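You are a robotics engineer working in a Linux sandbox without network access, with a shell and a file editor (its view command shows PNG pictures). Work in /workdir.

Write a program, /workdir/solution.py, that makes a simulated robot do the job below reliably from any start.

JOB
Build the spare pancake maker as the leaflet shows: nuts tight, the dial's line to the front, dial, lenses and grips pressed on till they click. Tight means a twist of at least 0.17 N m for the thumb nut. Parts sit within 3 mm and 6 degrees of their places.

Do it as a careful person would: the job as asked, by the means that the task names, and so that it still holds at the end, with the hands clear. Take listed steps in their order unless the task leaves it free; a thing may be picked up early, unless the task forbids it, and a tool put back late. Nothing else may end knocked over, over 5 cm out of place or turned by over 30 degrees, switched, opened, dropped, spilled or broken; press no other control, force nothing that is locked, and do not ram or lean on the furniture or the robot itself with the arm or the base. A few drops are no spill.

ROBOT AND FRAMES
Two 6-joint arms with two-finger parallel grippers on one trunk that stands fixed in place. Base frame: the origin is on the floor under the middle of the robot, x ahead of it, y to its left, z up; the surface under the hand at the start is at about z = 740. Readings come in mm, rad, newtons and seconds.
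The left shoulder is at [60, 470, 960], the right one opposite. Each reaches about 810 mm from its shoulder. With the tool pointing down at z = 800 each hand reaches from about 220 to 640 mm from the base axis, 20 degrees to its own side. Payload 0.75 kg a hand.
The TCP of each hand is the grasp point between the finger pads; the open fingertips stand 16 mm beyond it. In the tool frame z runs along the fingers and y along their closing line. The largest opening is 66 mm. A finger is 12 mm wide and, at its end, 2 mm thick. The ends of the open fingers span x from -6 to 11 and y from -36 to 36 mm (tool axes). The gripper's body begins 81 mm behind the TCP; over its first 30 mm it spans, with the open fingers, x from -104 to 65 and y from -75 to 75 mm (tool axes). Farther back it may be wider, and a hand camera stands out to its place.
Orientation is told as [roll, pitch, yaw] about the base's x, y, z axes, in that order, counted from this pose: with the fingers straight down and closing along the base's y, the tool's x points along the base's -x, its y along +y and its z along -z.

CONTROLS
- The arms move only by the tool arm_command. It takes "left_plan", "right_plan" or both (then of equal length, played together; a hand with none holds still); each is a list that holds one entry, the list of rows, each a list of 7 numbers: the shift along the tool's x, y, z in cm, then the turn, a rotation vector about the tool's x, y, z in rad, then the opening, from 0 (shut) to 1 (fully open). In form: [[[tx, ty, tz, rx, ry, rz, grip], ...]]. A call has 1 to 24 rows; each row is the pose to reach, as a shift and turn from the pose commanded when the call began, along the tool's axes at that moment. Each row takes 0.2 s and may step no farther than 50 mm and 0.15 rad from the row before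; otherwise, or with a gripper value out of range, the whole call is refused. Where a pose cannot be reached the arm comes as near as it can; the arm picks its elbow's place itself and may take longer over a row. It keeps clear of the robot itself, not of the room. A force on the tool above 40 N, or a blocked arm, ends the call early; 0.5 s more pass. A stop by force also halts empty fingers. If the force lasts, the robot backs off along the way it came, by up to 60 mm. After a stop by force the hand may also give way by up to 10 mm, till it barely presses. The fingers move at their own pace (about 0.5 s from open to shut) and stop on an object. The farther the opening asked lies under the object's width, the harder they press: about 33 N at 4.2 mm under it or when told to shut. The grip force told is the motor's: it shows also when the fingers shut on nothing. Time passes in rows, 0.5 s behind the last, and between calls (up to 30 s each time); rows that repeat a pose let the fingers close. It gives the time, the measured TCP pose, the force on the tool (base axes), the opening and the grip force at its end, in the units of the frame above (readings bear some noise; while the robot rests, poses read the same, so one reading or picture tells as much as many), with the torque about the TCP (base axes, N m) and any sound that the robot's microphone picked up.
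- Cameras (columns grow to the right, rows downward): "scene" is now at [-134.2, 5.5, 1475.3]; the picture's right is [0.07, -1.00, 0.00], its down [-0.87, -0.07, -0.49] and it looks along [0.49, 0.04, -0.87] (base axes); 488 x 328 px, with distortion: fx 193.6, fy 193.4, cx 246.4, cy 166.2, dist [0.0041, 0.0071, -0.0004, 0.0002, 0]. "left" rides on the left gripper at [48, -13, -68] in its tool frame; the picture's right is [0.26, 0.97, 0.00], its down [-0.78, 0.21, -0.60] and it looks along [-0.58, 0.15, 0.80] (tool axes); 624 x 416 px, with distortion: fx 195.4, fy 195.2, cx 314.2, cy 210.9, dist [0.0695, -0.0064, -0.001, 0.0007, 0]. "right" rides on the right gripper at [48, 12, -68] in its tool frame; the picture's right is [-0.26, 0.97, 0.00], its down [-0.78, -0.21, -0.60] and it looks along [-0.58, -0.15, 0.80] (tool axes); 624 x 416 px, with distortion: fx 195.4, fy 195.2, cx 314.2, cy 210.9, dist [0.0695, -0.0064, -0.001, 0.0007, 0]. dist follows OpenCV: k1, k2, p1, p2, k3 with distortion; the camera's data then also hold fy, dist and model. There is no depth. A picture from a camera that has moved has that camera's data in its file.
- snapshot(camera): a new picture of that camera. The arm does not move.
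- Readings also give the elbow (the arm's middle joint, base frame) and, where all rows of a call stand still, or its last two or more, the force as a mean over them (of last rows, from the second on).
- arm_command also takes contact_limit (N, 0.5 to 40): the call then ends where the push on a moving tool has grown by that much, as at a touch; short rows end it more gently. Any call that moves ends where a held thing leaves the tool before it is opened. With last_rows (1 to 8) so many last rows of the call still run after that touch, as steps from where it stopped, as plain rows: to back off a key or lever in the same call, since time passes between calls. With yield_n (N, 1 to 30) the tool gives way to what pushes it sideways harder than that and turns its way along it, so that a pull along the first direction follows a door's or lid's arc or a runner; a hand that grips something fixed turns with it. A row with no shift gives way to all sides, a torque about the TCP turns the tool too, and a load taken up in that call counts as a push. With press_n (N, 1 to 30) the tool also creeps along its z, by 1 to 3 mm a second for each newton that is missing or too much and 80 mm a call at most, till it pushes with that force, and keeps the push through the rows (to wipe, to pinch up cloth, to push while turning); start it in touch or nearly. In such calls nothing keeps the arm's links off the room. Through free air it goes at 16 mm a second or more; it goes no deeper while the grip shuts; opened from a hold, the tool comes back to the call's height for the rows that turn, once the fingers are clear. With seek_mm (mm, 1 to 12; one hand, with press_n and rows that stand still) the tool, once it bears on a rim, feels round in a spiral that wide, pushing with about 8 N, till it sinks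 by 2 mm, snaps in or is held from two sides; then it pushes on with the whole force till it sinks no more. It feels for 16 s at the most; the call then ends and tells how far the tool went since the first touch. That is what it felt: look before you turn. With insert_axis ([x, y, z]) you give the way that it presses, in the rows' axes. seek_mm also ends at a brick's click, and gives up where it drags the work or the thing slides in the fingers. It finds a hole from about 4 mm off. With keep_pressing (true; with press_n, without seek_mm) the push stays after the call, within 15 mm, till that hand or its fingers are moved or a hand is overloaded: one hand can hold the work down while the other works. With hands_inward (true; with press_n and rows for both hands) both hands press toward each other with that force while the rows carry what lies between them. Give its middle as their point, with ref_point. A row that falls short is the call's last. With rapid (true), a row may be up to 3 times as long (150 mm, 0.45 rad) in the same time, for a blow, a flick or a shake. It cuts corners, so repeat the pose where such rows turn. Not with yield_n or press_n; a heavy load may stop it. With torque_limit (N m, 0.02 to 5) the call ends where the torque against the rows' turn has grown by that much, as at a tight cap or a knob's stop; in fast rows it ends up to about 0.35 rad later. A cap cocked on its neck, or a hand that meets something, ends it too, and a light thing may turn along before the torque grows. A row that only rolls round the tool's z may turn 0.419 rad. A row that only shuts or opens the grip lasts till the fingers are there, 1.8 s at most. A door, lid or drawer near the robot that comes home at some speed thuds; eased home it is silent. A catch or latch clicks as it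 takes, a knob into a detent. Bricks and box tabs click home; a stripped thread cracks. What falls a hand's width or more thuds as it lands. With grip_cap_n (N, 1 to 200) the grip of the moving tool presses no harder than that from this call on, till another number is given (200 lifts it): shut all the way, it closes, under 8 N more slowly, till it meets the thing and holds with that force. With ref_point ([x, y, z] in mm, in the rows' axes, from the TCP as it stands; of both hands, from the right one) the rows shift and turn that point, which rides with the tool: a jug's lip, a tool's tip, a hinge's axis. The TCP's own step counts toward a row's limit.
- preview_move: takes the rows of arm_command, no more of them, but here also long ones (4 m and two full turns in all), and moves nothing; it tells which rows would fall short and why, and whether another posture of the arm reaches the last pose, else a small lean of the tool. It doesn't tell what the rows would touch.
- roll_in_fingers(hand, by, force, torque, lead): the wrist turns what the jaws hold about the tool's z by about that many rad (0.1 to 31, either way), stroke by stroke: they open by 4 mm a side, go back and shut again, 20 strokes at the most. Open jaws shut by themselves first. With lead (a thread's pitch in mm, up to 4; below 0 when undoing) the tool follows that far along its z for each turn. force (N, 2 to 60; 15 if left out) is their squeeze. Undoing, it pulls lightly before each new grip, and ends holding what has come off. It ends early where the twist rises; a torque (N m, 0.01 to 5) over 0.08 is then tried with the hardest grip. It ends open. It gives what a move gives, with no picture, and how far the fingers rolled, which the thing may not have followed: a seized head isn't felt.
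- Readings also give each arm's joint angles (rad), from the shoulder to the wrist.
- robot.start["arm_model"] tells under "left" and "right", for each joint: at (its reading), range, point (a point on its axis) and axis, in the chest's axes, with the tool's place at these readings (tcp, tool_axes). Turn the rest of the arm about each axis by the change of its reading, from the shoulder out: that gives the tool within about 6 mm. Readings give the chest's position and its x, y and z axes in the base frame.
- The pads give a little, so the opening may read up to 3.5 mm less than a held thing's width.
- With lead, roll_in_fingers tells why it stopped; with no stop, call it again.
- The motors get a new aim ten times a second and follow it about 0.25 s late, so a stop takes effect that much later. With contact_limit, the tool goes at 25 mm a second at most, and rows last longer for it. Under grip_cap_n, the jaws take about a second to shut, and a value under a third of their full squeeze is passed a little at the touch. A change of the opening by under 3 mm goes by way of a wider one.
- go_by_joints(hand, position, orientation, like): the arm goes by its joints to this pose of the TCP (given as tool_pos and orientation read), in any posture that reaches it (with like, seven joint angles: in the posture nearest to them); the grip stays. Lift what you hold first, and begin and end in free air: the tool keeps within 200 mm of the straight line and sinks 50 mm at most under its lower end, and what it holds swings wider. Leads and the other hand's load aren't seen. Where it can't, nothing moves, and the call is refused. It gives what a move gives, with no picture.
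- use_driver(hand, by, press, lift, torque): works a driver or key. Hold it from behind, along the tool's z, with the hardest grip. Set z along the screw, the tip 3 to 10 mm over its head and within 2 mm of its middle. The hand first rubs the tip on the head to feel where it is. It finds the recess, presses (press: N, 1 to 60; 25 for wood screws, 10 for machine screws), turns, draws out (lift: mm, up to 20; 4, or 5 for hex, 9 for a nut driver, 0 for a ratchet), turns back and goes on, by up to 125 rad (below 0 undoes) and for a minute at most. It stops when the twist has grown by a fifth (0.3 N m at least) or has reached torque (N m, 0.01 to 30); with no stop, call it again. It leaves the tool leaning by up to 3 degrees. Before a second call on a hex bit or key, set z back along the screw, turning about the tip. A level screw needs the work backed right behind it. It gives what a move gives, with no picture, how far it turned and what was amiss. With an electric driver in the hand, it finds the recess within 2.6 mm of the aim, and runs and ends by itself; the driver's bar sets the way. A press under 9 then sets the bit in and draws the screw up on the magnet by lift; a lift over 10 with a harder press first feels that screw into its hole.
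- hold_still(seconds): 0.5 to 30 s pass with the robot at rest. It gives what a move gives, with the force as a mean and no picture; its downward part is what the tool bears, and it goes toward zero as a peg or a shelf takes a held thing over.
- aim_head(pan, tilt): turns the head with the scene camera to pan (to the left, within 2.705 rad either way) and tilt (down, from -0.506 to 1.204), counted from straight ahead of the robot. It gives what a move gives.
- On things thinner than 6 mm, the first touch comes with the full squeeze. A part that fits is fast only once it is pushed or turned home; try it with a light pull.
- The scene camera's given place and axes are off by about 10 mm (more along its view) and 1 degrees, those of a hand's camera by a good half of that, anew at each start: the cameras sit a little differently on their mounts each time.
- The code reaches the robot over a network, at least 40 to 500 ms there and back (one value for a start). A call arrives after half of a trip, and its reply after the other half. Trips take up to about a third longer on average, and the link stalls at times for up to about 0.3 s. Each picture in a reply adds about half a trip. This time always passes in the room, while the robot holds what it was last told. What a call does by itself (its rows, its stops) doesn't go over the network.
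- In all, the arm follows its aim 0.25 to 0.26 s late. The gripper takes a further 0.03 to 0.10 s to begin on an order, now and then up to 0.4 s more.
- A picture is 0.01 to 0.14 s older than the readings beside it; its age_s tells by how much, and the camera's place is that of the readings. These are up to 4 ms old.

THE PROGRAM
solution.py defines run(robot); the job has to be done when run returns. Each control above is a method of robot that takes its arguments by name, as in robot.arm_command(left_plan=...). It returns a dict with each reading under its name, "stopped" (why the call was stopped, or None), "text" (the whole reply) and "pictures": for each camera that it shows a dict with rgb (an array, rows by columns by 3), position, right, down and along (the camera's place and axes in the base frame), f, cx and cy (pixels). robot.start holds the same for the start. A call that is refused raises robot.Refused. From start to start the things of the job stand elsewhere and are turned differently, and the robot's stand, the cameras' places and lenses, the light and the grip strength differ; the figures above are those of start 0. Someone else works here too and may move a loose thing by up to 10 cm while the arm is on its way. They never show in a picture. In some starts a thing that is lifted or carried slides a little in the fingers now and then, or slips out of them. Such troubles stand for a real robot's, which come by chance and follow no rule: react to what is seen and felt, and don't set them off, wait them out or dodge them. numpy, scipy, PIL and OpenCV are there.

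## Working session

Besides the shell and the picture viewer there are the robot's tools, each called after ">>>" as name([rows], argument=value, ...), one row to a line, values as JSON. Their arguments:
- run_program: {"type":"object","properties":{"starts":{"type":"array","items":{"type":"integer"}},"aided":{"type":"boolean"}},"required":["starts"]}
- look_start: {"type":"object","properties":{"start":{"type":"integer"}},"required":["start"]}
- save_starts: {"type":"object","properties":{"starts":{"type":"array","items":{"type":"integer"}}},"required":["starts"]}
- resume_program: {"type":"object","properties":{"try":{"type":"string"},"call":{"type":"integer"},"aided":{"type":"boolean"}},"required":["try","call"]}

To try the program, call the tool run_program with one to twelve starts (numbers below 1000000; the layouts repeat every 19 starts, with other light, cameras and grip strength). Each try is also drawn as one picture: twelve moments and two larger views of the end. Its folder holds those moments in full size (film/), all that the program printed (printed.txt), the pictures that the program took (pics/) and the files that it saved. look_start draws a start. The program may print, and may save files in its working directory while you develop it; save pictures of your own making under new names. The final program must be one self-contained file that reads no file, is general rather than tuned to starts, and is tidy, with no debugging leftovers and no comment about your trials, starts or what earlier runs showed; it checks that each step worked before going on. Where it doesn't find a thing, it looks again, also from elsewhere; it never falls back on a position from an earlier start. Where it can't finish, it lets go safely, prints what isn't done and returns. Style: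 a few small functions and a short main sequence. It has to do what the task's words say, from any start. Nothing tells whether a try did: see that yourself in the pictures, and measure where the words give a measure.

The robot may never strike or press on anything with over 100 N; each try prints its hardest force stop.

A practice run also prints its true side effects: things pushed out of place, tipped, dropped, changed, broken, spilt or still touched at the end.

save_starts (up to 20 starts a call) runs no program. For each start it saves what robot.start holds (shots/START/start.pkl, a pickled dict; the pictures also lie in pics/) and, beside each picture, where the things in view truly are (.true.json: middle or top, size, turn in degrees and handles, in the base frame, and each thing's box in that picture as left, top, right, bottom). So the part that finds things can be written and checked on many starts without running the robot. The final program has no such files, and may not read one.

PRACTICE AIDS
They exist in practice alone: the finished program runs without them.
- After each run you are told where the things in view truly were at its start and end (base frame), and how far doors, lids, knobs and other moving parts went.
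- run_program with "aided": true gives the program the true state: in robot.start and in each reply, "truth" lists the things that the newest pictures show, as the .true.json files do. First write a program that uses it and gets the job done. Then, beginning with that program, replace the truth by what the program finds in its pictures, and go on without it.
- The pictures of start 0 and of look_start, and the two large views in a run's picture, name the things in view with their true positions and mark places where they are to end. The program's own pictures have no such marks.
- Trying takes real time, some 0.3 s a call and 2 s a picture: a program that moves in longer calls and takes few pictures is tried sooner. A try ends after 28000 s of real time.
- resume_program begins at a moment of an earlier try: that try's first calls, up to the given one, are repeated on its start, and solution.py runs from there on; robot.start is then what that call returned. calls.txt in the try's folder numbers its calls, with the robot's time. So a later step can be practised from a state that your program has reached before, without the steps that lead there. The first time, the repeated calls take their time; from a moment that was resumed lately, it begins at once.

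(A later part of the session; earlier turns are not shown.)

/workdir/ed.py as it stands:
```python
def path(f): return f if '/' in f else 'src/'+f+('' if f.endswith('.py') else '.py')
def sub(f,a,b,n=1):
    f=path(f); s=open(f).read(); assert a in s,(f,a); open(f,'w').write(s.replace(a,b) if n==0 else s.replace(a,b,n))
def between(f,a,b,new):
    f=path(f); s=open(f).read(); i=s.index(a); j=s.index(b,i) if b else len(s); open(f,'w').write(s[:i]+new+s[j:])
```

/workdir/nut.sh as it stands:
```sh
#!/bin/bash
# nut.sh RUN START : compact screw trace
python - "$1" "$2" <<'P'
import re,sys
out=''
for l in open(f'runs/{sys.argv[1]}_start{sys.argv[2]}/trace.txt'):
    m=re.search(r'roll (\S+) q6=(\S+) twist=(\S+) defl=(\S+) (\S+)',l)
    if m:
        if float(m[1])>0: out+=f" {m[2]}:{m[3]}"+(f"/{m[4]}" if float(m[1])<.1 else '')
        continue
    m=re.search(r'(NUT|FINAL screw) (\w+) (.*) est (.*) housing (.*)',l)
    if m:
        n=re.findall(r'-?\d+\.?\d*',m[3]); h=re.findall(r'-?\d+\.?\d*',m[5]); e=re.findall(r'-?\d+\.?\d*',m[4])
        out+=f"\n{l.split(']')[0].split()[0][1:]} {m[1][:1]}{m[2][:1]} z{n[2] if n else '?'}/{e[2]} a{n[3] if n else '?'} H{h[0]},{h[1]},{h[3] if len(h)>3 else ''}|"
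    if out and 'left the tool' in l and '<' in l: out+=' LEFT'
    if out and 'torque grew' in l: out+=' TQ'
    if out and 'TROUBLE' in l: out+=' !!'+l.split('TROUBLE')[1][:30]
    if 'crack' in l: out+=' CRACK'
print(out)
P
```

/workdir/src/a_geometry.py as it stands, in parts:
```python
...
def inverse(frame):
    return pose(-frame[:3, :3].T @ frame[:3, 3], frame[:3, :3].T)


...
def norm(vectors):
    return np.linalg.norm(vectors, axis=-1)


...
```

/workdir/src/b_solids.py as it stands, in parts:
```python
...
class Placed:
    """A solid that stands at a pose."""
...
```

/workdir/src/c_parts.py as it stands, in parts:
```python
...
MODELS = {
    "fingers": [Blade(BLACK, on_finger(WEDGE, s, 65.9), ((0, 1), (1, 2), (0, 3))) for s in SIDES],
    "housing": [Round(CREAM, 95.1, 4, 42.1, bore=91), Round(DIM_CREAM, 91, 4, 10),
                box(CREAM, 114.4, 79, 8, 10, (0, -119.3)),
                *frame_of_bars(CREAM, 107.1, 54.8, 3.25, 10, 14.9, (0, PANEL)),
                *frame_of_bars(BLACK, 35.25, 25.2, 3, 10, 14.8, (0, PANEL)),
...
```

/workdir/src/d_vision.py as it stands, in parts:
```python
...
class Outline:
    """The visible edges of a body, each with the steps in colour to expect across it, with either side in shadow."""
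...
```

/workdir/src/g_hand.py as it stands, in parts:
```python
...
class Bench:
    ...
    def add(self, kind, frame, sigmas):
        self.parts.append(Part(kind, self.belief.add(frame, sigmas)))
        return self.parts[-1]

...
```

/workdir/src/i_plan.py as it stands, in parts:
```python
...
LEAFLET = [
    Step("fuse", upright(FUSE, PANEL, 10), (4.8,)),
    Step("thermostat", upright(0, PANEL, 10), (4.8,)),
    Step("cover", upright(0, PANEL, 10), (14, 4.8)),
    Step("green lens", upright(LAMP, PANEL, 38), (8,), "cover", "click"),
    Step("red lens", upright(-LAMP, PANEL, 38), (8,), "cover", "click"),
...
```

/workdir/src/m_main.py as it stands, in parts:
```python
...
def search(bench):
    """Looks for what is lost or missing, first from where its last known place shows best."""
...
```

```bash
cd /workdir; for s in 57 63 69; do echo $s; awk '/OVERTEST/,0' runs/027_start$s/trace.txt | grep -E "roll 0.04|NUT|  <" | sed -E 's/.*roll 0.04 q6=(\S+) twist=(\S+) defl=(\S+).*/\1:\2\/\3/' | cut -c1-150 | tr '\n' ' '; echo; done; ./nut.sh 027 59 | cut -c1-200
```

```text
57
[859 p174 1745s] NUT True (([77.4, 76.2, 47. ]), 78, 0) est [76.5 76.2 47. ] housing (([378.8, 62.1, 740. ]), -144) -143.6 -2.87:0.31/0.19 -2.83:0.36/0.19 -2.80:0.46/0.28 -2.75:0.31/0.15 -2.72:0.44/0.27 -2.67:0.43/0.20 -2.63:0.44/0.18 -2.59:0.39/0.16 -2.55:0.35/0.18 -2.51:0.38/0.15 -2.46:0.33/0.14 -2.43:0.32/0.19 -2.38:0.25/0.07 -2.34:0.29/0.09 -2.30:0.20/0.09 -2.26:0.15/0.07 -2.22:0.13/0.09 -2.17:0.05/0.04 -2.14:0.10/0.11 -2.09:0.03/0.03 -2.05:-0.01/0.03 -2.02:0.21/0.08 -1.98:0.26/0.09 -1.95:0.36/0.16 -1.91:0.45/0.16 [895 p176 1795s] NUT True (([76.8, 75.4, 47. ]), 66, 0) est [76.5 76.2 47. ] housing (([378.8, 62.1, 740. ]), -144) -143.3 
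63
[853 p168 1663s] NUT True (([77.3, 75.1, 47. ]), -4, 0) est [76.6 76.2 47. ] housing (([397.7, 78.8, 740. ]), -142) -142.4 -2.86:0.32/0.17 -2.83:0.33/0.19 -2.79:0.29/0.20 -2.75:0.35/0.22 -2.70:0.25/0.17 -2.66:0.27/0.16 -2.62:0.23/0.16 -2.58:0.18/0.10 -2.55:0.16/0.19 -2.50:0.16/0.15 -2.46:0.12/0.08 -2.42:0.08/0.08 -2.38:0.05/0.13 -2.34:0.17/0.15 -2.30:0.34/0.17 -2.27:0.43/0.24 -2.23:0.44/0.22 -2.19:0.53/0.22 -2.15:0.45/0.20 -2.11:0.47/0.19 -2.06:0.50/0.14 -2.03:0.40/0.21 -1.98:0.40/0.16 -1.94:0.38/0.17 -1.90:0.33/0.14 [890 p170 1710s] NUT True (([75.4, 76.4, 47. ]), -13, 0) est [76.6 76.2 47. ] housing (([397.3, 78.4, 740. ]), -143) -142.6 
69
[814 p164 1520s] NUT True (([77.1, 76.2, 47. ]), -13, 0) est [76.2 75.9 47. ] housing (([412.5, 187. , 740. ]), -151) -151.4 -2.88:0.35/0.19 -2.83:0.30/0.09 -2.79:0.27/0.14 -2.75:0.26/0.16 -2.71:0.29/0.11 -2.67:0.27/0.12 -2.63:0.18/0.08 -2.59:0.23/0.16 -2.55:0.19/0.14 -2.51:0.14/0.15 -2.46:0.08/-0.00 -2.42:0.10/0.06 -2.38:0.03/0.00 -2.34:0.16/0.07 -2.31:0.26/0.14 -2.28:0.36/0.25 -2.24:0.48/0.20 -2.20:0.47/0.23 -2.16:0.46/0.26 -2.12:0.40/0.21 -2.08:0.56/0.24 -2.03:0.45/0.19 -1.99:0.39/0.13 -1.95:0.47/0.19 -1.92:0.43/0.19 [850 p166 1566s] NUT True (([76.5, 75.7, 47. ]), -26, 0) est [76.2 75.9 47. ] housing (([411. , 186.7, 740. ]), -152) -152.2 

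500 NF z53./53.2 a143 H359.,67.3,-150| 2.89:0.07
509 NF z52./52.1 a-171 H359.,68.3,-150| 2.89:0.13
520 NF z51./51.1 a-126 H359.5,69.6,-149| 2.89:0.18
530 NF z50./50.2 a-82 H359.,71.9,-148| 2.89:0.11
541 NF z49./49.3 a-37 H359.,72.9,-148| 2.89:0.16
551 NF z49./48.4 a8 H358.4,74.2,-147| 2.89:0.04
565 NF z48./47.5 a38 H357.9,76.5,-146| TQ 2.58:-0.13 2.59:0.29/0.12 2.61:0.31/0.15 2.62:0.38/0.18
579 FT z47./47. a115 H355.4,77.8,-145|
625 NF z53./53. a0 H355.4,77.8,-145| 2.89:0.15
635 NF z52./52.1 a15 H354.4,75.8,-145| 2.89:0.11
645 NF z51./51.1 a60 H352.9,73.5,-146| 2.90:0.10
656 NF z50./50.2 a106 H350.4,70.2,-147| 2.90:0.08
665 NF z49./49.3 a152 H348.,67.9,-148| 2.89:0.13
674 NF z49./48.4 a-161 H345.5,64.6,-149| 2.90:0.09
690 NF z48./47.5 a-117 H343.,63.3,-150| 2.89:0.18
703 NF z47./47. a-69 H340.5,60.,-151| TQ -2.53:-0.31 -2.54:0.18/0.23 -2.52:0.24/0.26 -2.50:0.24/0.28 -2.48:0.26/0.27 -2.46:0.35/0.26 -2.43:0.26/0.19 -2.43:0.33/0.35 -2.39:0.31/0.19 -2.39:0.36/0.35
719 FT z47./47. a-80 H340.5,60.,-151|
```

```bash
cd /workdir; for s in 62 69 70 75; do echo "== $s"; grep -B5 "TROUBLE the \(housing\|nut\)" runs/027_start$s/trace.txt | grep -E "see|TROUBLE|held" | sed -E "s/\['work.*//" | cut -c1-110; done; cat show.py | cut -c1-220
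```

```text
== 62
[138 p36 287s] see nut NO q=0.47 n=80 chi=0 [0.3 0.6 0. ] [-0. 0. 0.]
[138 p36 287s] see nut NO q=0.47 n=80 chi=0 [0.4 0.6 0. ] [-0. 0. 0.]
[138 p36 287s] see nut NO q=0.48 n=80 chi=0 [0.4 0.6 0. ] [-0. -0. 0.2]
[138 p36 287s] !!!! TROUBLE the nut is not where it was 
[164 p42 340s] see nut NO q=0.46 n=69 chi=1 [ 1.5 -1.1 -0.1] [-0. -0. 0.]
[164 p42 340s] see nut NO q=0.46 n=69 chi=0 [ 1.5 -1.1 -0.1] [-0. -0. 0.]
[164 p42 340s] see nut NO q=0.45 n=69 chi=0 [ 1.5 -1.1 -0.2] [-0. -0. 0.]
[164 p42 340s] !!!! TROUBLE the nut is not where it was 
[270 p65 538s] see red lens ok q=0.97 n=13 chi=2 [ 0.2 -0.1 -0.9] [-0.1 -0.2 -0. ]
[270 p65 538s] held [0.97, 0.79, 0.97] 
[270 p65 538s] see housing NO q=0.48 n=734 chi=1 [-0.2 1.7 -0.2] [-0. 0. -0.2]
[270 p65 538s] see housing NO q=0.49 n=734 chi=0 [-0.1 1.7 -0.1] [-0. 0. -0.2]
[270 p65 538s] see housing NO q=0.49 n=733 chi=0 [-0.1 1.7 -0.1] [-0. 0. -0.2]
[270 p65 538s] !!!! TROUBLE the housing is not where it was 
[319 p78 626s] see dial ok q=0.63 n=58 chi=0 [-0. 0. 0.1] [0.2 0.1 0. ]
[319 p78 626s] held [0.63, 0.63, 0.63] 
[319 p78 626s] see housing NO q=0.48 n=798 chi=4 [ 0.3 1.8 -0.6] [-0.1 0. -0. ]
[319 p78 626s] see housing NO q=0.48 n=798 chi=1 [ 0.3 1.8 -0.6] [-0.1 0. -0. ]
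[319 p78 626s] see housing NO q=0.48 n=801 chi=1 [ 0.3 1.7 -0.6] [-0.1 0. -0. ]
[319 p78 626s] !!!! TROUBLE the housing is not where it was 
[680 p159 1308s] see nut ok q=0.76 n=50 chi=0 [ 0. -0. -0.1] [ 0. 0. -0.]
[680 p159 1308s] held [0.76, 0.76, 0.76] 
[680 p159 1308s] see housing NO q=0.49 n=737 chi=1 [ 0.2 0.6 -0.1] [ 0.1 -0. -0. ]
[680 p159 1308s] see housing NO q=0.49 n=737 chi=0 [ 0.2 0.6 -0.1] [ 0.1 0. -0.1]
[680 p159 1308s] see housing NO q=0.49 n=736 chi=0 [ 0.2 0.6 -0.1] [ 0.1 0. -0.1]
[680 p159 1308s] !!!! TROUBLE the housing is not where it was 
[720 p169 1390s] see nut ok q=0.59 n=78 chi=2 [ 0.7 -0.4 0.2] [0. 0.1 0. ]
[723 p170 1395s] see housing NO q=0.50 n=873 chi=1 [ 0.8 0.2 -0.3] [0. 0. 0.]
[723 p170 1395s] see housing NO q=0.50 n=873 chi=0 [ 0.8 0.2 -0.3] [ 0. 0. -0.]
[723 p170 1395s] see housing NO q=0.50 n=876 chi=0 [ 0.8 0.2 -0.3] [0. 0. 0.]
[723 p170 1395s] !!!! TROUBLE the housing is not where it was 
== 69
[235 p55 428s] see housing NO q=0.48 n=861 chi=2 [-3.4 -5.1 0.6] [0.1 0. 4.9]
[235 p55 428s] see housing NO q=0.48 n=869 chi=1 [-3.4 -5. 0.6] [0.1 0. 4.9]
[235 p55 428s] see housing NO q=0.47 n=871 chi=1 [-3.4 -5. 0.6] [0.1 0. 5.1]
[235 p55 428s] !!!! TROUBLE the housing is not where it was 
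[532 p124 962s] see housing NO q=0.21 n=405 chi=16 [-2.2 5.6 -0.7] [0. 0.1 3.3]
[532 p124 962s] see housing NO q=0.34 n=429 chi=17 [-7.5 6.7 -0.8] [-0. 0.2 3.2]
[532 p124 962s] see housing NO q=0.49 n=610 chi=8 [-7.8 7.2 -0.3] [ -0.1 0. -10.1]
[532 p124 962s] !!!! TROUBLE the housing is not where it was 
== 70
[504 p114 1126s] see nut ok q=0.87 n=52 chi=0 [-0. 0.1 -0.1] [0.1 0.1 0. ]
[504 p114 1126s] held [0.87, 0.86, 0.87] 
[504 p114 1126s] see housing NO q=0.49 n=553 chi=1 [0.7 0.2 0.1] [ 0.1 -0.1 0. ]
[504 p114 1126s] see housing NO q=0.49 n=555 chi=0 [0.7 0.2 0. ] [ 0.1 -0.1 0. ]
[504 p114 1126s] see housing NO q=0.49 n=549 chi=0 [0.6 0.2 0.1] [ 0.1 -0.1 0. ]
[504 p114 1126s] !!!! TROUBLE the housing is not where it was 
[533 p121 1193s] see nut ok q=0.74 n=52 chi=0 [-0. 0. -0.] [ 0.1 0.1 -0. ]
[533 p121 1193s] held [0.74, 0.75, 0.74] 
[533 p121 1193s] see housing NO q=0.48 n=763 chi=7 [ 1.1 -4.7 0.2] [ 0.4 -0.2 0.1]
[533 p121 1193s] see housing NO q=0.48 n=764 chi=5 [ 1.1 -4.6 0.2] [ 0.4 -0.2 0.2]
[533 p121 1193s] see housing NO q=0.48 n=765 chi=3 [ 1.1 -4.7 0.3] [ 0.5 -0.2 0.2]
[533 p121 1193s] !!!! TROUBLE the housing is not where it was 
[558 p128 1251s] see nut ok q=0.89 n=51 chi=0 [ 0.1 -0.1 0.1] [-0.2 -0. -0. ]
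[558 p128 1251s] held [0.89, 0.9, 0.89] 
[558 p128 1251s] see housing NO q=0.45 n=253 chi=1 [ 0.8 -0.5 -0.3] [ 0. 0.2 -0. ]
[558 p128 1251s] see housing NO q=0.45 n=253 chi=1 [ 0.9 -0.5 -0.3] [ 0. 0.2 -0.1]
[558 p128 1251s] see housing NO q=0.45 n=254 chi=0 [ 0.9 -0.6 -0.3] [ 0. 0.2 -0.1]
[558 p128 1251s] !!!! TROUBLE the housing is not where it was 
== 75
[757 p156 1500s] see grip ok q=0.95 n=24 chi=0 [ 0. -0. -0.1] [-0. -0.1 -0. ]
[757 p156 1500s] held [0.95, 0.95, 0.95] 
[757 p156 1500s] see housing NO q=0.00 n=0 chi=0 [0. 0. 0.] [0. 0. 0.]
[757 p156 1500s] see housing NO q=0.00 n=0 chi=0 [0. 0. 0.] [0. 0. 0.]
[757 p156 1500s] see housing NO q=0.00 n=0 chi=0 [0. 0. 0.] [0. 0. 0.]
[757 p156 1500s] !!!! TROUBLE the housing is not where it was 
from dev import *
def read(f):
    L=[]; g=open(f,'rb')
    try:
        while True:
            e=pickle.load(g); L+= e if isinstance(e,list) else [e]
    except (EOFError,pickle.UnpicklingError): pass
    return L
def logs(run): return read(glob.glob(f'runs/{run.replace(":","_start")}/log.pkl')[0] if ':' in run else glob.glob(f'runs/{run}*/log.pkl')[0])
def picture(e):
    d=e['data']; return d if d['rgb'].ndim==3 else dict(d,rgb=cv2.imdecode(d['rgb'],1))
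def panel(L,pic,kinds=None,s=3,size=(130,110),on=None,marks=True):
    data=picture([e for e in L if e['tag']=='pic' and e['pic']==pic][0]); S=list({(e['kind'],e.get('held')):e for e in L if e['tag']=='see' and e['pic']==pic}.values())
    v=View(data)
    if S: v.hidden=finger_mask(v,S[0]['mount'],S[0]['opening'])
    im=cv2.resize(data['rgb'],None,fx=s,fy=s,interpolation=cv2.INTER_CUBIC); c=None
    for e in S:
        if kinds and e['kind'] not in kinds: continue
        o=Outline(v,MODELS[e['kind']],e['frame'],[(MODELS[k],F) for k,F in e['others']])
        if not len(o.points): continue
        px=o.pixels(e['frame']); off,cl=o.match(e['frame'],1.5)
        if e['kind']!='housing': c=(px.min(0)+px.max(0))/2
        for p,d,k in zip(px,off,cl):
            if marks: cv2.circle(im,tuple(np.rint(((p+0.5)*s-0.5)*16).astype(int)),14,(0,255,0) if k>0.2 and abs(d)<0.6 else (255,0,255),-1,cv2.LINE_AA,4)
    if c is None: c=np.array([314,230.])
    if size[0]>600: c=np.array([312,208.])
    im=cv2.getRectSubPix(im,(int(size[0]*s),int(size[1]*s)),(float(round(c[0]*s)),float(round(c[1]*s))))[::-1,::-1].copy()
    cv2.putText(im,str(pic),(3,14),0,0.5,(255,255,0)); return im
if __name__=='__main__':
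    L=logs(sys.argv[1]); size=tuple(map(int,os.environ.get('SZ','130,110').split(',')))
    save('v/a.png',grid([panel(L,abs(int(p)),marks=int(p)>0,size=size,s=float(os.environ.get('S',3))) for p in sys.argv[2:]],int(os.environ.get('N',4))))
```

```bash
cd /workdir; export OMP_NUM_THREADS=1; cat pan.py | cut -c1-200; python - <<'E'
from ed import *
sub('./show.py',"o=Outline(v,MODELS[e['kind']],e['frame'],[(MODELS[k],F) for k,F in e['others']])","o=Outline(v,*body(e))")
sub('./show.py',"def panel(",'''def body(e):
    solids,others=list(MODELS[e['kind']]),[]
    for k,F in e['others']:
        P=inverse(e['frame'])@F
        if e['kind']=='housing' and any(s.kind==k and norm(s.seat[:2,3]-P[:2,3])<4 and -7<P[2,3]-s.seat[2,3]<2 for s in LEAFLET): solids+=[Placed(s,P) for s in MODELS[k]]
        else: others.append((MODELS[k],F))
    return solids,e['frame'],others
def panel(''')
E
SZ=624,416 S=1.25 N=2 python pan.py 027:62:65:housing 027:62:159:housing 027:70:128:housing 027:75:156:housing
```

```text
from show import *
# pan.py run:start:pic[:kind] ...
ims=[]; cache={}
for a in sys.argv[1:]:
    r,s,p,*k=a.split(':'); L=cache.setdefault((r,s),None) or logs(f'{r}:{s}'); cache[r,s]=L
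    ims.append(panel(L,abs(int(p)),kinds=k or None,marks=int(p)>0,size=tuple(map(int,os.environ.get('SZ','80,70').split(','))),s=float(os.environ.get('S',4))))
save('v/a.png',grid(ims,int(os.environ.get('N',4))))
```

View /workdir/v/a.png

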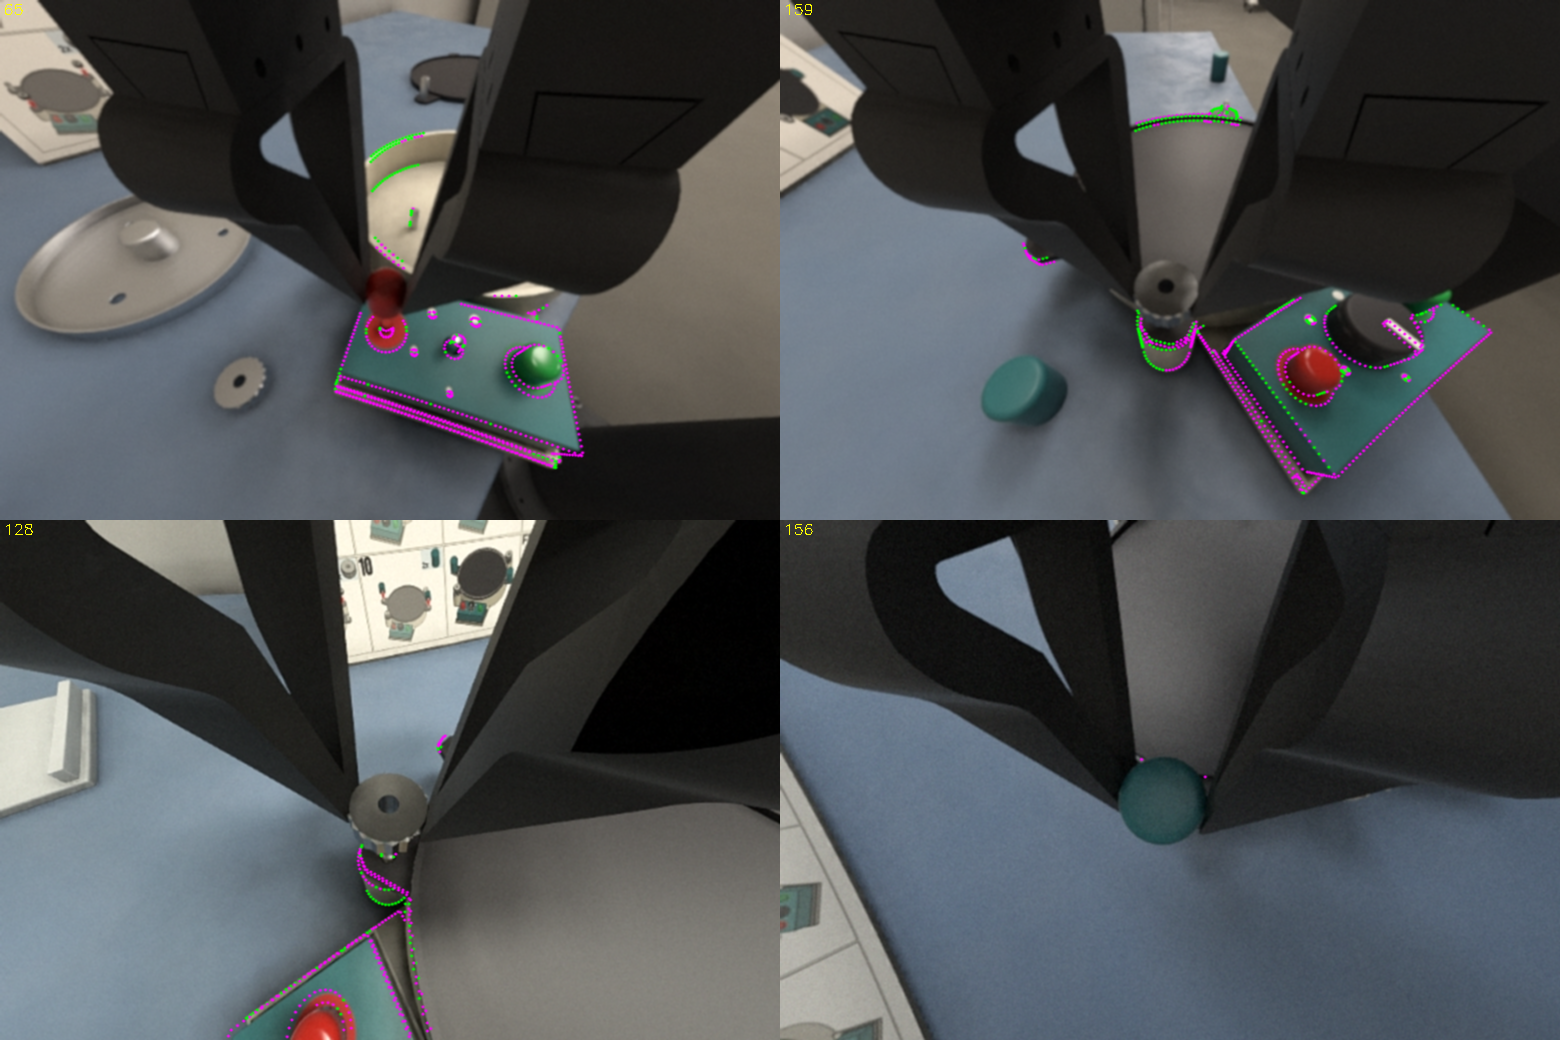

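```bash
cd /workdir; export OMP_NUM_THREADS=1; sed -i "s/P=inverse(e\['frame'\])@F/P=inverse(e['pred'])@F/" show.py; python - <<'E'
import glob,re,collections,numpy as np
R=collections.defaultdict(list)
for f in glob.glob('/workdir/runs/027_*/trace.txt'):
    seen=set()
    for l in open(f):
        m=re.search(r'p(\d+) \S+ see (.*?) (ok|NO) q=(\S+) n=(\d+) chi=(\d+)',l)
        if m and (m[1],m[2]) not in seen: seen.add((m[1],m[2])); R[m[2]].append((float(m[4]),int(m[6])))
for k,v in R.items():
    q=np.array([a for a,b in v]); print(f'{k:11}',len(q),np.percentile(q,[0,1,5,25,50]).round(2),'<.5:',sorted(q[q<.5].tolist()),'chi>25:',sum(b>25 for a,b in v))
E
for s in 57 59 67 75; do grep -B3 "TROUBLE the \(thermo\|cover\|fuse\)" runs/027_start$s/trace.txt | grep see | cut -c1-100; done; grep -h SLID runs/027_*/trace.txt | wc -l; grep -h -B1 SLID runs/027_*/trace.txt | grep see | cut -c1-100
```

```text
housing     765 [0.   0.48 0.53 0.61 0.67] <.5: [0.0, 0.21, 0.45, 0.46, 0.48, 0.48, 0.48, 0.48, 0.48, 0.49, 0.49] chi>25: 0
shield      63 [0.66 0.66 0.68 0.76 0.82] <.5: [] chi>25: 0
element     82 [0.57 0.58 0.63 0.71 0.77] <.5: [] chi>25: 1
cover       114 [0.03 0.4  0.7  0.75 0.79] <.5: [0.03, 0.39, 0.43, 0.44] chi>25: 11
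thermostat  91 [0.   0.   0.   0.26 0.71] <.5: [0.0, 0.0, 0.0, 0.0, 0.0, 0.0, 0.0, 0.0, 0.0, 0.0, 0.0, 0.0, 0.0, 0.0, 0.0, 0.0, 0.0, 0.0, 0.0, 0.0, 0.0, 0.0, 0.02] chi>25: 0
insulator   219 [0.64 0.66 0.73 0.83 0.88] <.5: [] chi>25: 0
grip        222 [0.55 0.56 0.61 0.71 0.82] <.5: [] chi>25: 1
fuse        64 [0.   0.38 0.61 0.67 0.8 ] <.5: [0.0] chi>25: 0
nut         470 [0.45 0.49 0.56 0.7  0.77] <.5: [0.45, 0.45, 0.46, 0.47, 0.48] chi>25: 1
green lens  63 [0.59 0.61 0.66 0.74 0.83] <.5: [] chi>25: 0
plate       156 [0.   0.54 0.59 0.67 0.72] <.5: [0.0] chi>25: 0
dial        61 [0.63 0.65 0.74 0.85 0.88] <.5: [] chi>25: 0
red lens    68 [0.66 0.66 0.7  0.79 0.84] <.5: [] chi>25: 0
[141 p37 301s] see thermostat NO q=0.02 n=160 chi=0 [-0. -0.1 -0. ] [-0. -0. -0.]
[141 p37 301s] see thermostat NO q=0.03 n=170 chi=0 [-0.4 1.6 0.1] [ 0. 0. -0.]
[141 p37 301s] see thermostat NO q=0.04 n=188 chi=1 [-1.9 7.6 0.1] [ 0. 0. -0.4]
[56 p19 135s] see thermostat NO q=0.00 n=168 chi=0 [0. 0. 0.] [0. 0. 0.]
[56 p19 135s] see thermostat NO q=0.00 n=168 chi=0 [0. 0. 0.] [0. 0. 0.]
[56 p19 135s] see thermostat NO q=0.11 n=175 chi=21 [-18.8 -25.1 0.1] [-0. 0.1 1.1]
[78 p25 166s] see cover NO q=0.03 n=397 chi=5 [ 0.2 -5.5 0.4] [-0.1 0. -0. ]
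[78 p25 166s] see cover NO q=0.03 n=396 chi=6 [ 4.2 -7.1 -0. ] [-0.1 -0. 0.2]
[78 p25 166s] see cover NO q=0.08 n=461 chi=20 [ 13.5 -26. 0.4] [-0.1 -0. -4.7]
[34 p13 95s] see fuse NO q=0.00 n=93 chi=0 [-0. 0. -0.] [ 0. -0. 0.]
[34 p13 95s] see fuse NO q=0.00 n=93 chi=0 [ 0. 0. -0.] [ 0. -0. 0.]
[34 p13 95s] see fuse NO q=0.01 n=93 chi=0 [ 0.3 0.6 -0. ] [ 0. -0. 0.3]
18
[131 p35 284s] see fuse ok q=0.78 n=64 chi=1 [ 0.1 -0.4 -0.6] [-0.3 -0.1 -1.2]
[103 p29 225s] see cover ok q=0.73 n=373 chi=7 [2.3 0.1 6.3] [ 0.2 -7.3 0.1]
[241 p59 487s] see green lens ok q=0.98 n=13 chi=2 [ 0.6 -0.9 -1.2] [-0.4 -0.2 0.2]
[268 p64 532s] see red lens ok q=0.99 n=12 chi=2 [ 1. -0.1 -1.3] [-0.1 -0.3 -0. ]
[533 p125 1017s] see element ok q=0.70 n=107 chi=4 [ 0.2 5.3 -0.2] [ 0.5 -0.4 3.8]
[69 p22 171s] see thermostat ok q=0.70 n=126 chi=7 [ 0. -0.1 -4.8] [-1.9 -0.1 -0.1]
[362 p81 705s] see insulator ok q=0.73 n=65 chi=0 [ 0.1 -0.1 -0.1] [-0.2 -0. -0.2]
[786 p154 1544s] see grip ok q=0.93 n=32 chi=1 [ 0.1 -0. 0.4] [-0.5 -0.2 -1. ]
[67 p22 148s] see thermostat ok q=0.84 n=124 chi=6 [-0.2 -0. -0.7] [-0.7 -0.2 -0.3]
[131 p38 254s] see green lens ok q=0.74 n=10 chi=0 [-0.1 0. -0.4] [-0. 0. -0.]
[147 p41 278s] see red lens ok q=0.85 n=13 chi=1 [0.3 0.2 1.9] [-0.1 -0.1 -0. ]
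[488 p112 887s] see plate ok q=0.83 n=219 chi=6 [-2.1 -0.4 -2.2] [ 0.1 -0.4 -0.2]
[130 p36 246s] see green lens ok q=0.80 n=10 chi=0 [-0.1 -0. 0.3] [0. 0.1 0.2]
[45 p16 128s] see fuse ok q=0.69 n=60 chi=6 [ 0.2 -1. -1.5] [ 0.8 0.1 -0.5]
[367 p85 818s] see element ok q=0.72 n=46 chi=1 [-0.1 0.1 0.1] [ 0.1 -0. 0.1]
[852 p169 1972s] see grip ok q=0.75 n=22 chi=2 [ 0.9 0.3 -0.1] [-0.3 0.1 0.3]
[52 p17 134s] see fuse ok q=0.67 n=51 chi=2 [ 0.2 -0.3 -0.3] [ 0.5 -0.1 -1.3]
[126 p35 277s] see green lens ok q=0.82 n=12 chi=1 [-0.2 0.4 1.1] [0.2 0.1 0.1]
```

```bash
cd /workdir; ls; wc -l src/*
```

```text
__pycache__
all17.sh
base0.py
build.sh
bund.py
cal0.pkl
cams.pkl
ck.py
dev.py
ed.py
fin.py
fing.py
hb.pkl
hb2.pkl
mb.py
mb1.pkl
mb2.pkl
mb3.pkl
mock
mock.py
mods.py
nut.sh
p1.py
p2.py
p3.py
p4.py
p5.py
p6.py
pan.py
parts.pkl
pics
rows.pkl
runs
shots
show.py
solution.py
src
src_old10
src_old4
src_old5
src_old7
src_old9
start0
t1.py
t10.py
t11.py
t12.py
t13.py
t14.py
t15.py
t16.py
t17.py
t18.py
t19.py
t2.py
t20.py
t21.py
t22.py
t23.py
t24.py
t25.py
t26.py
t27.py
t28.py
t29.py
t3.py
t30.py
t31.py
t32.py
t33.py
t34.py
t35.py
t36.py
t37.py
t38.py
t39.py
t4.py
t40.py
t41.py
t42.py
t43.py
t44.py
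t45.py
t46.py
t47.py
t48.py
t49.py
t5.py
t50.py
t51.py
t52.py
t53.py
t6.py
t7.py
t8.py
t9.py
tools.py
tr.sh
v
x
  109 src/a_geometry.py
  173 src/b_solids.py
   64 src/c_parts.py
  162 src/d_vision.py
  184 src/e_arm.py
   73 src/f_world.py
  278 src/g_hand.py
  353 src/i_plan.py
  185 src/j_find.py
  347 src/k_moves.py
  167 src/m_main.py
 2095 total
```

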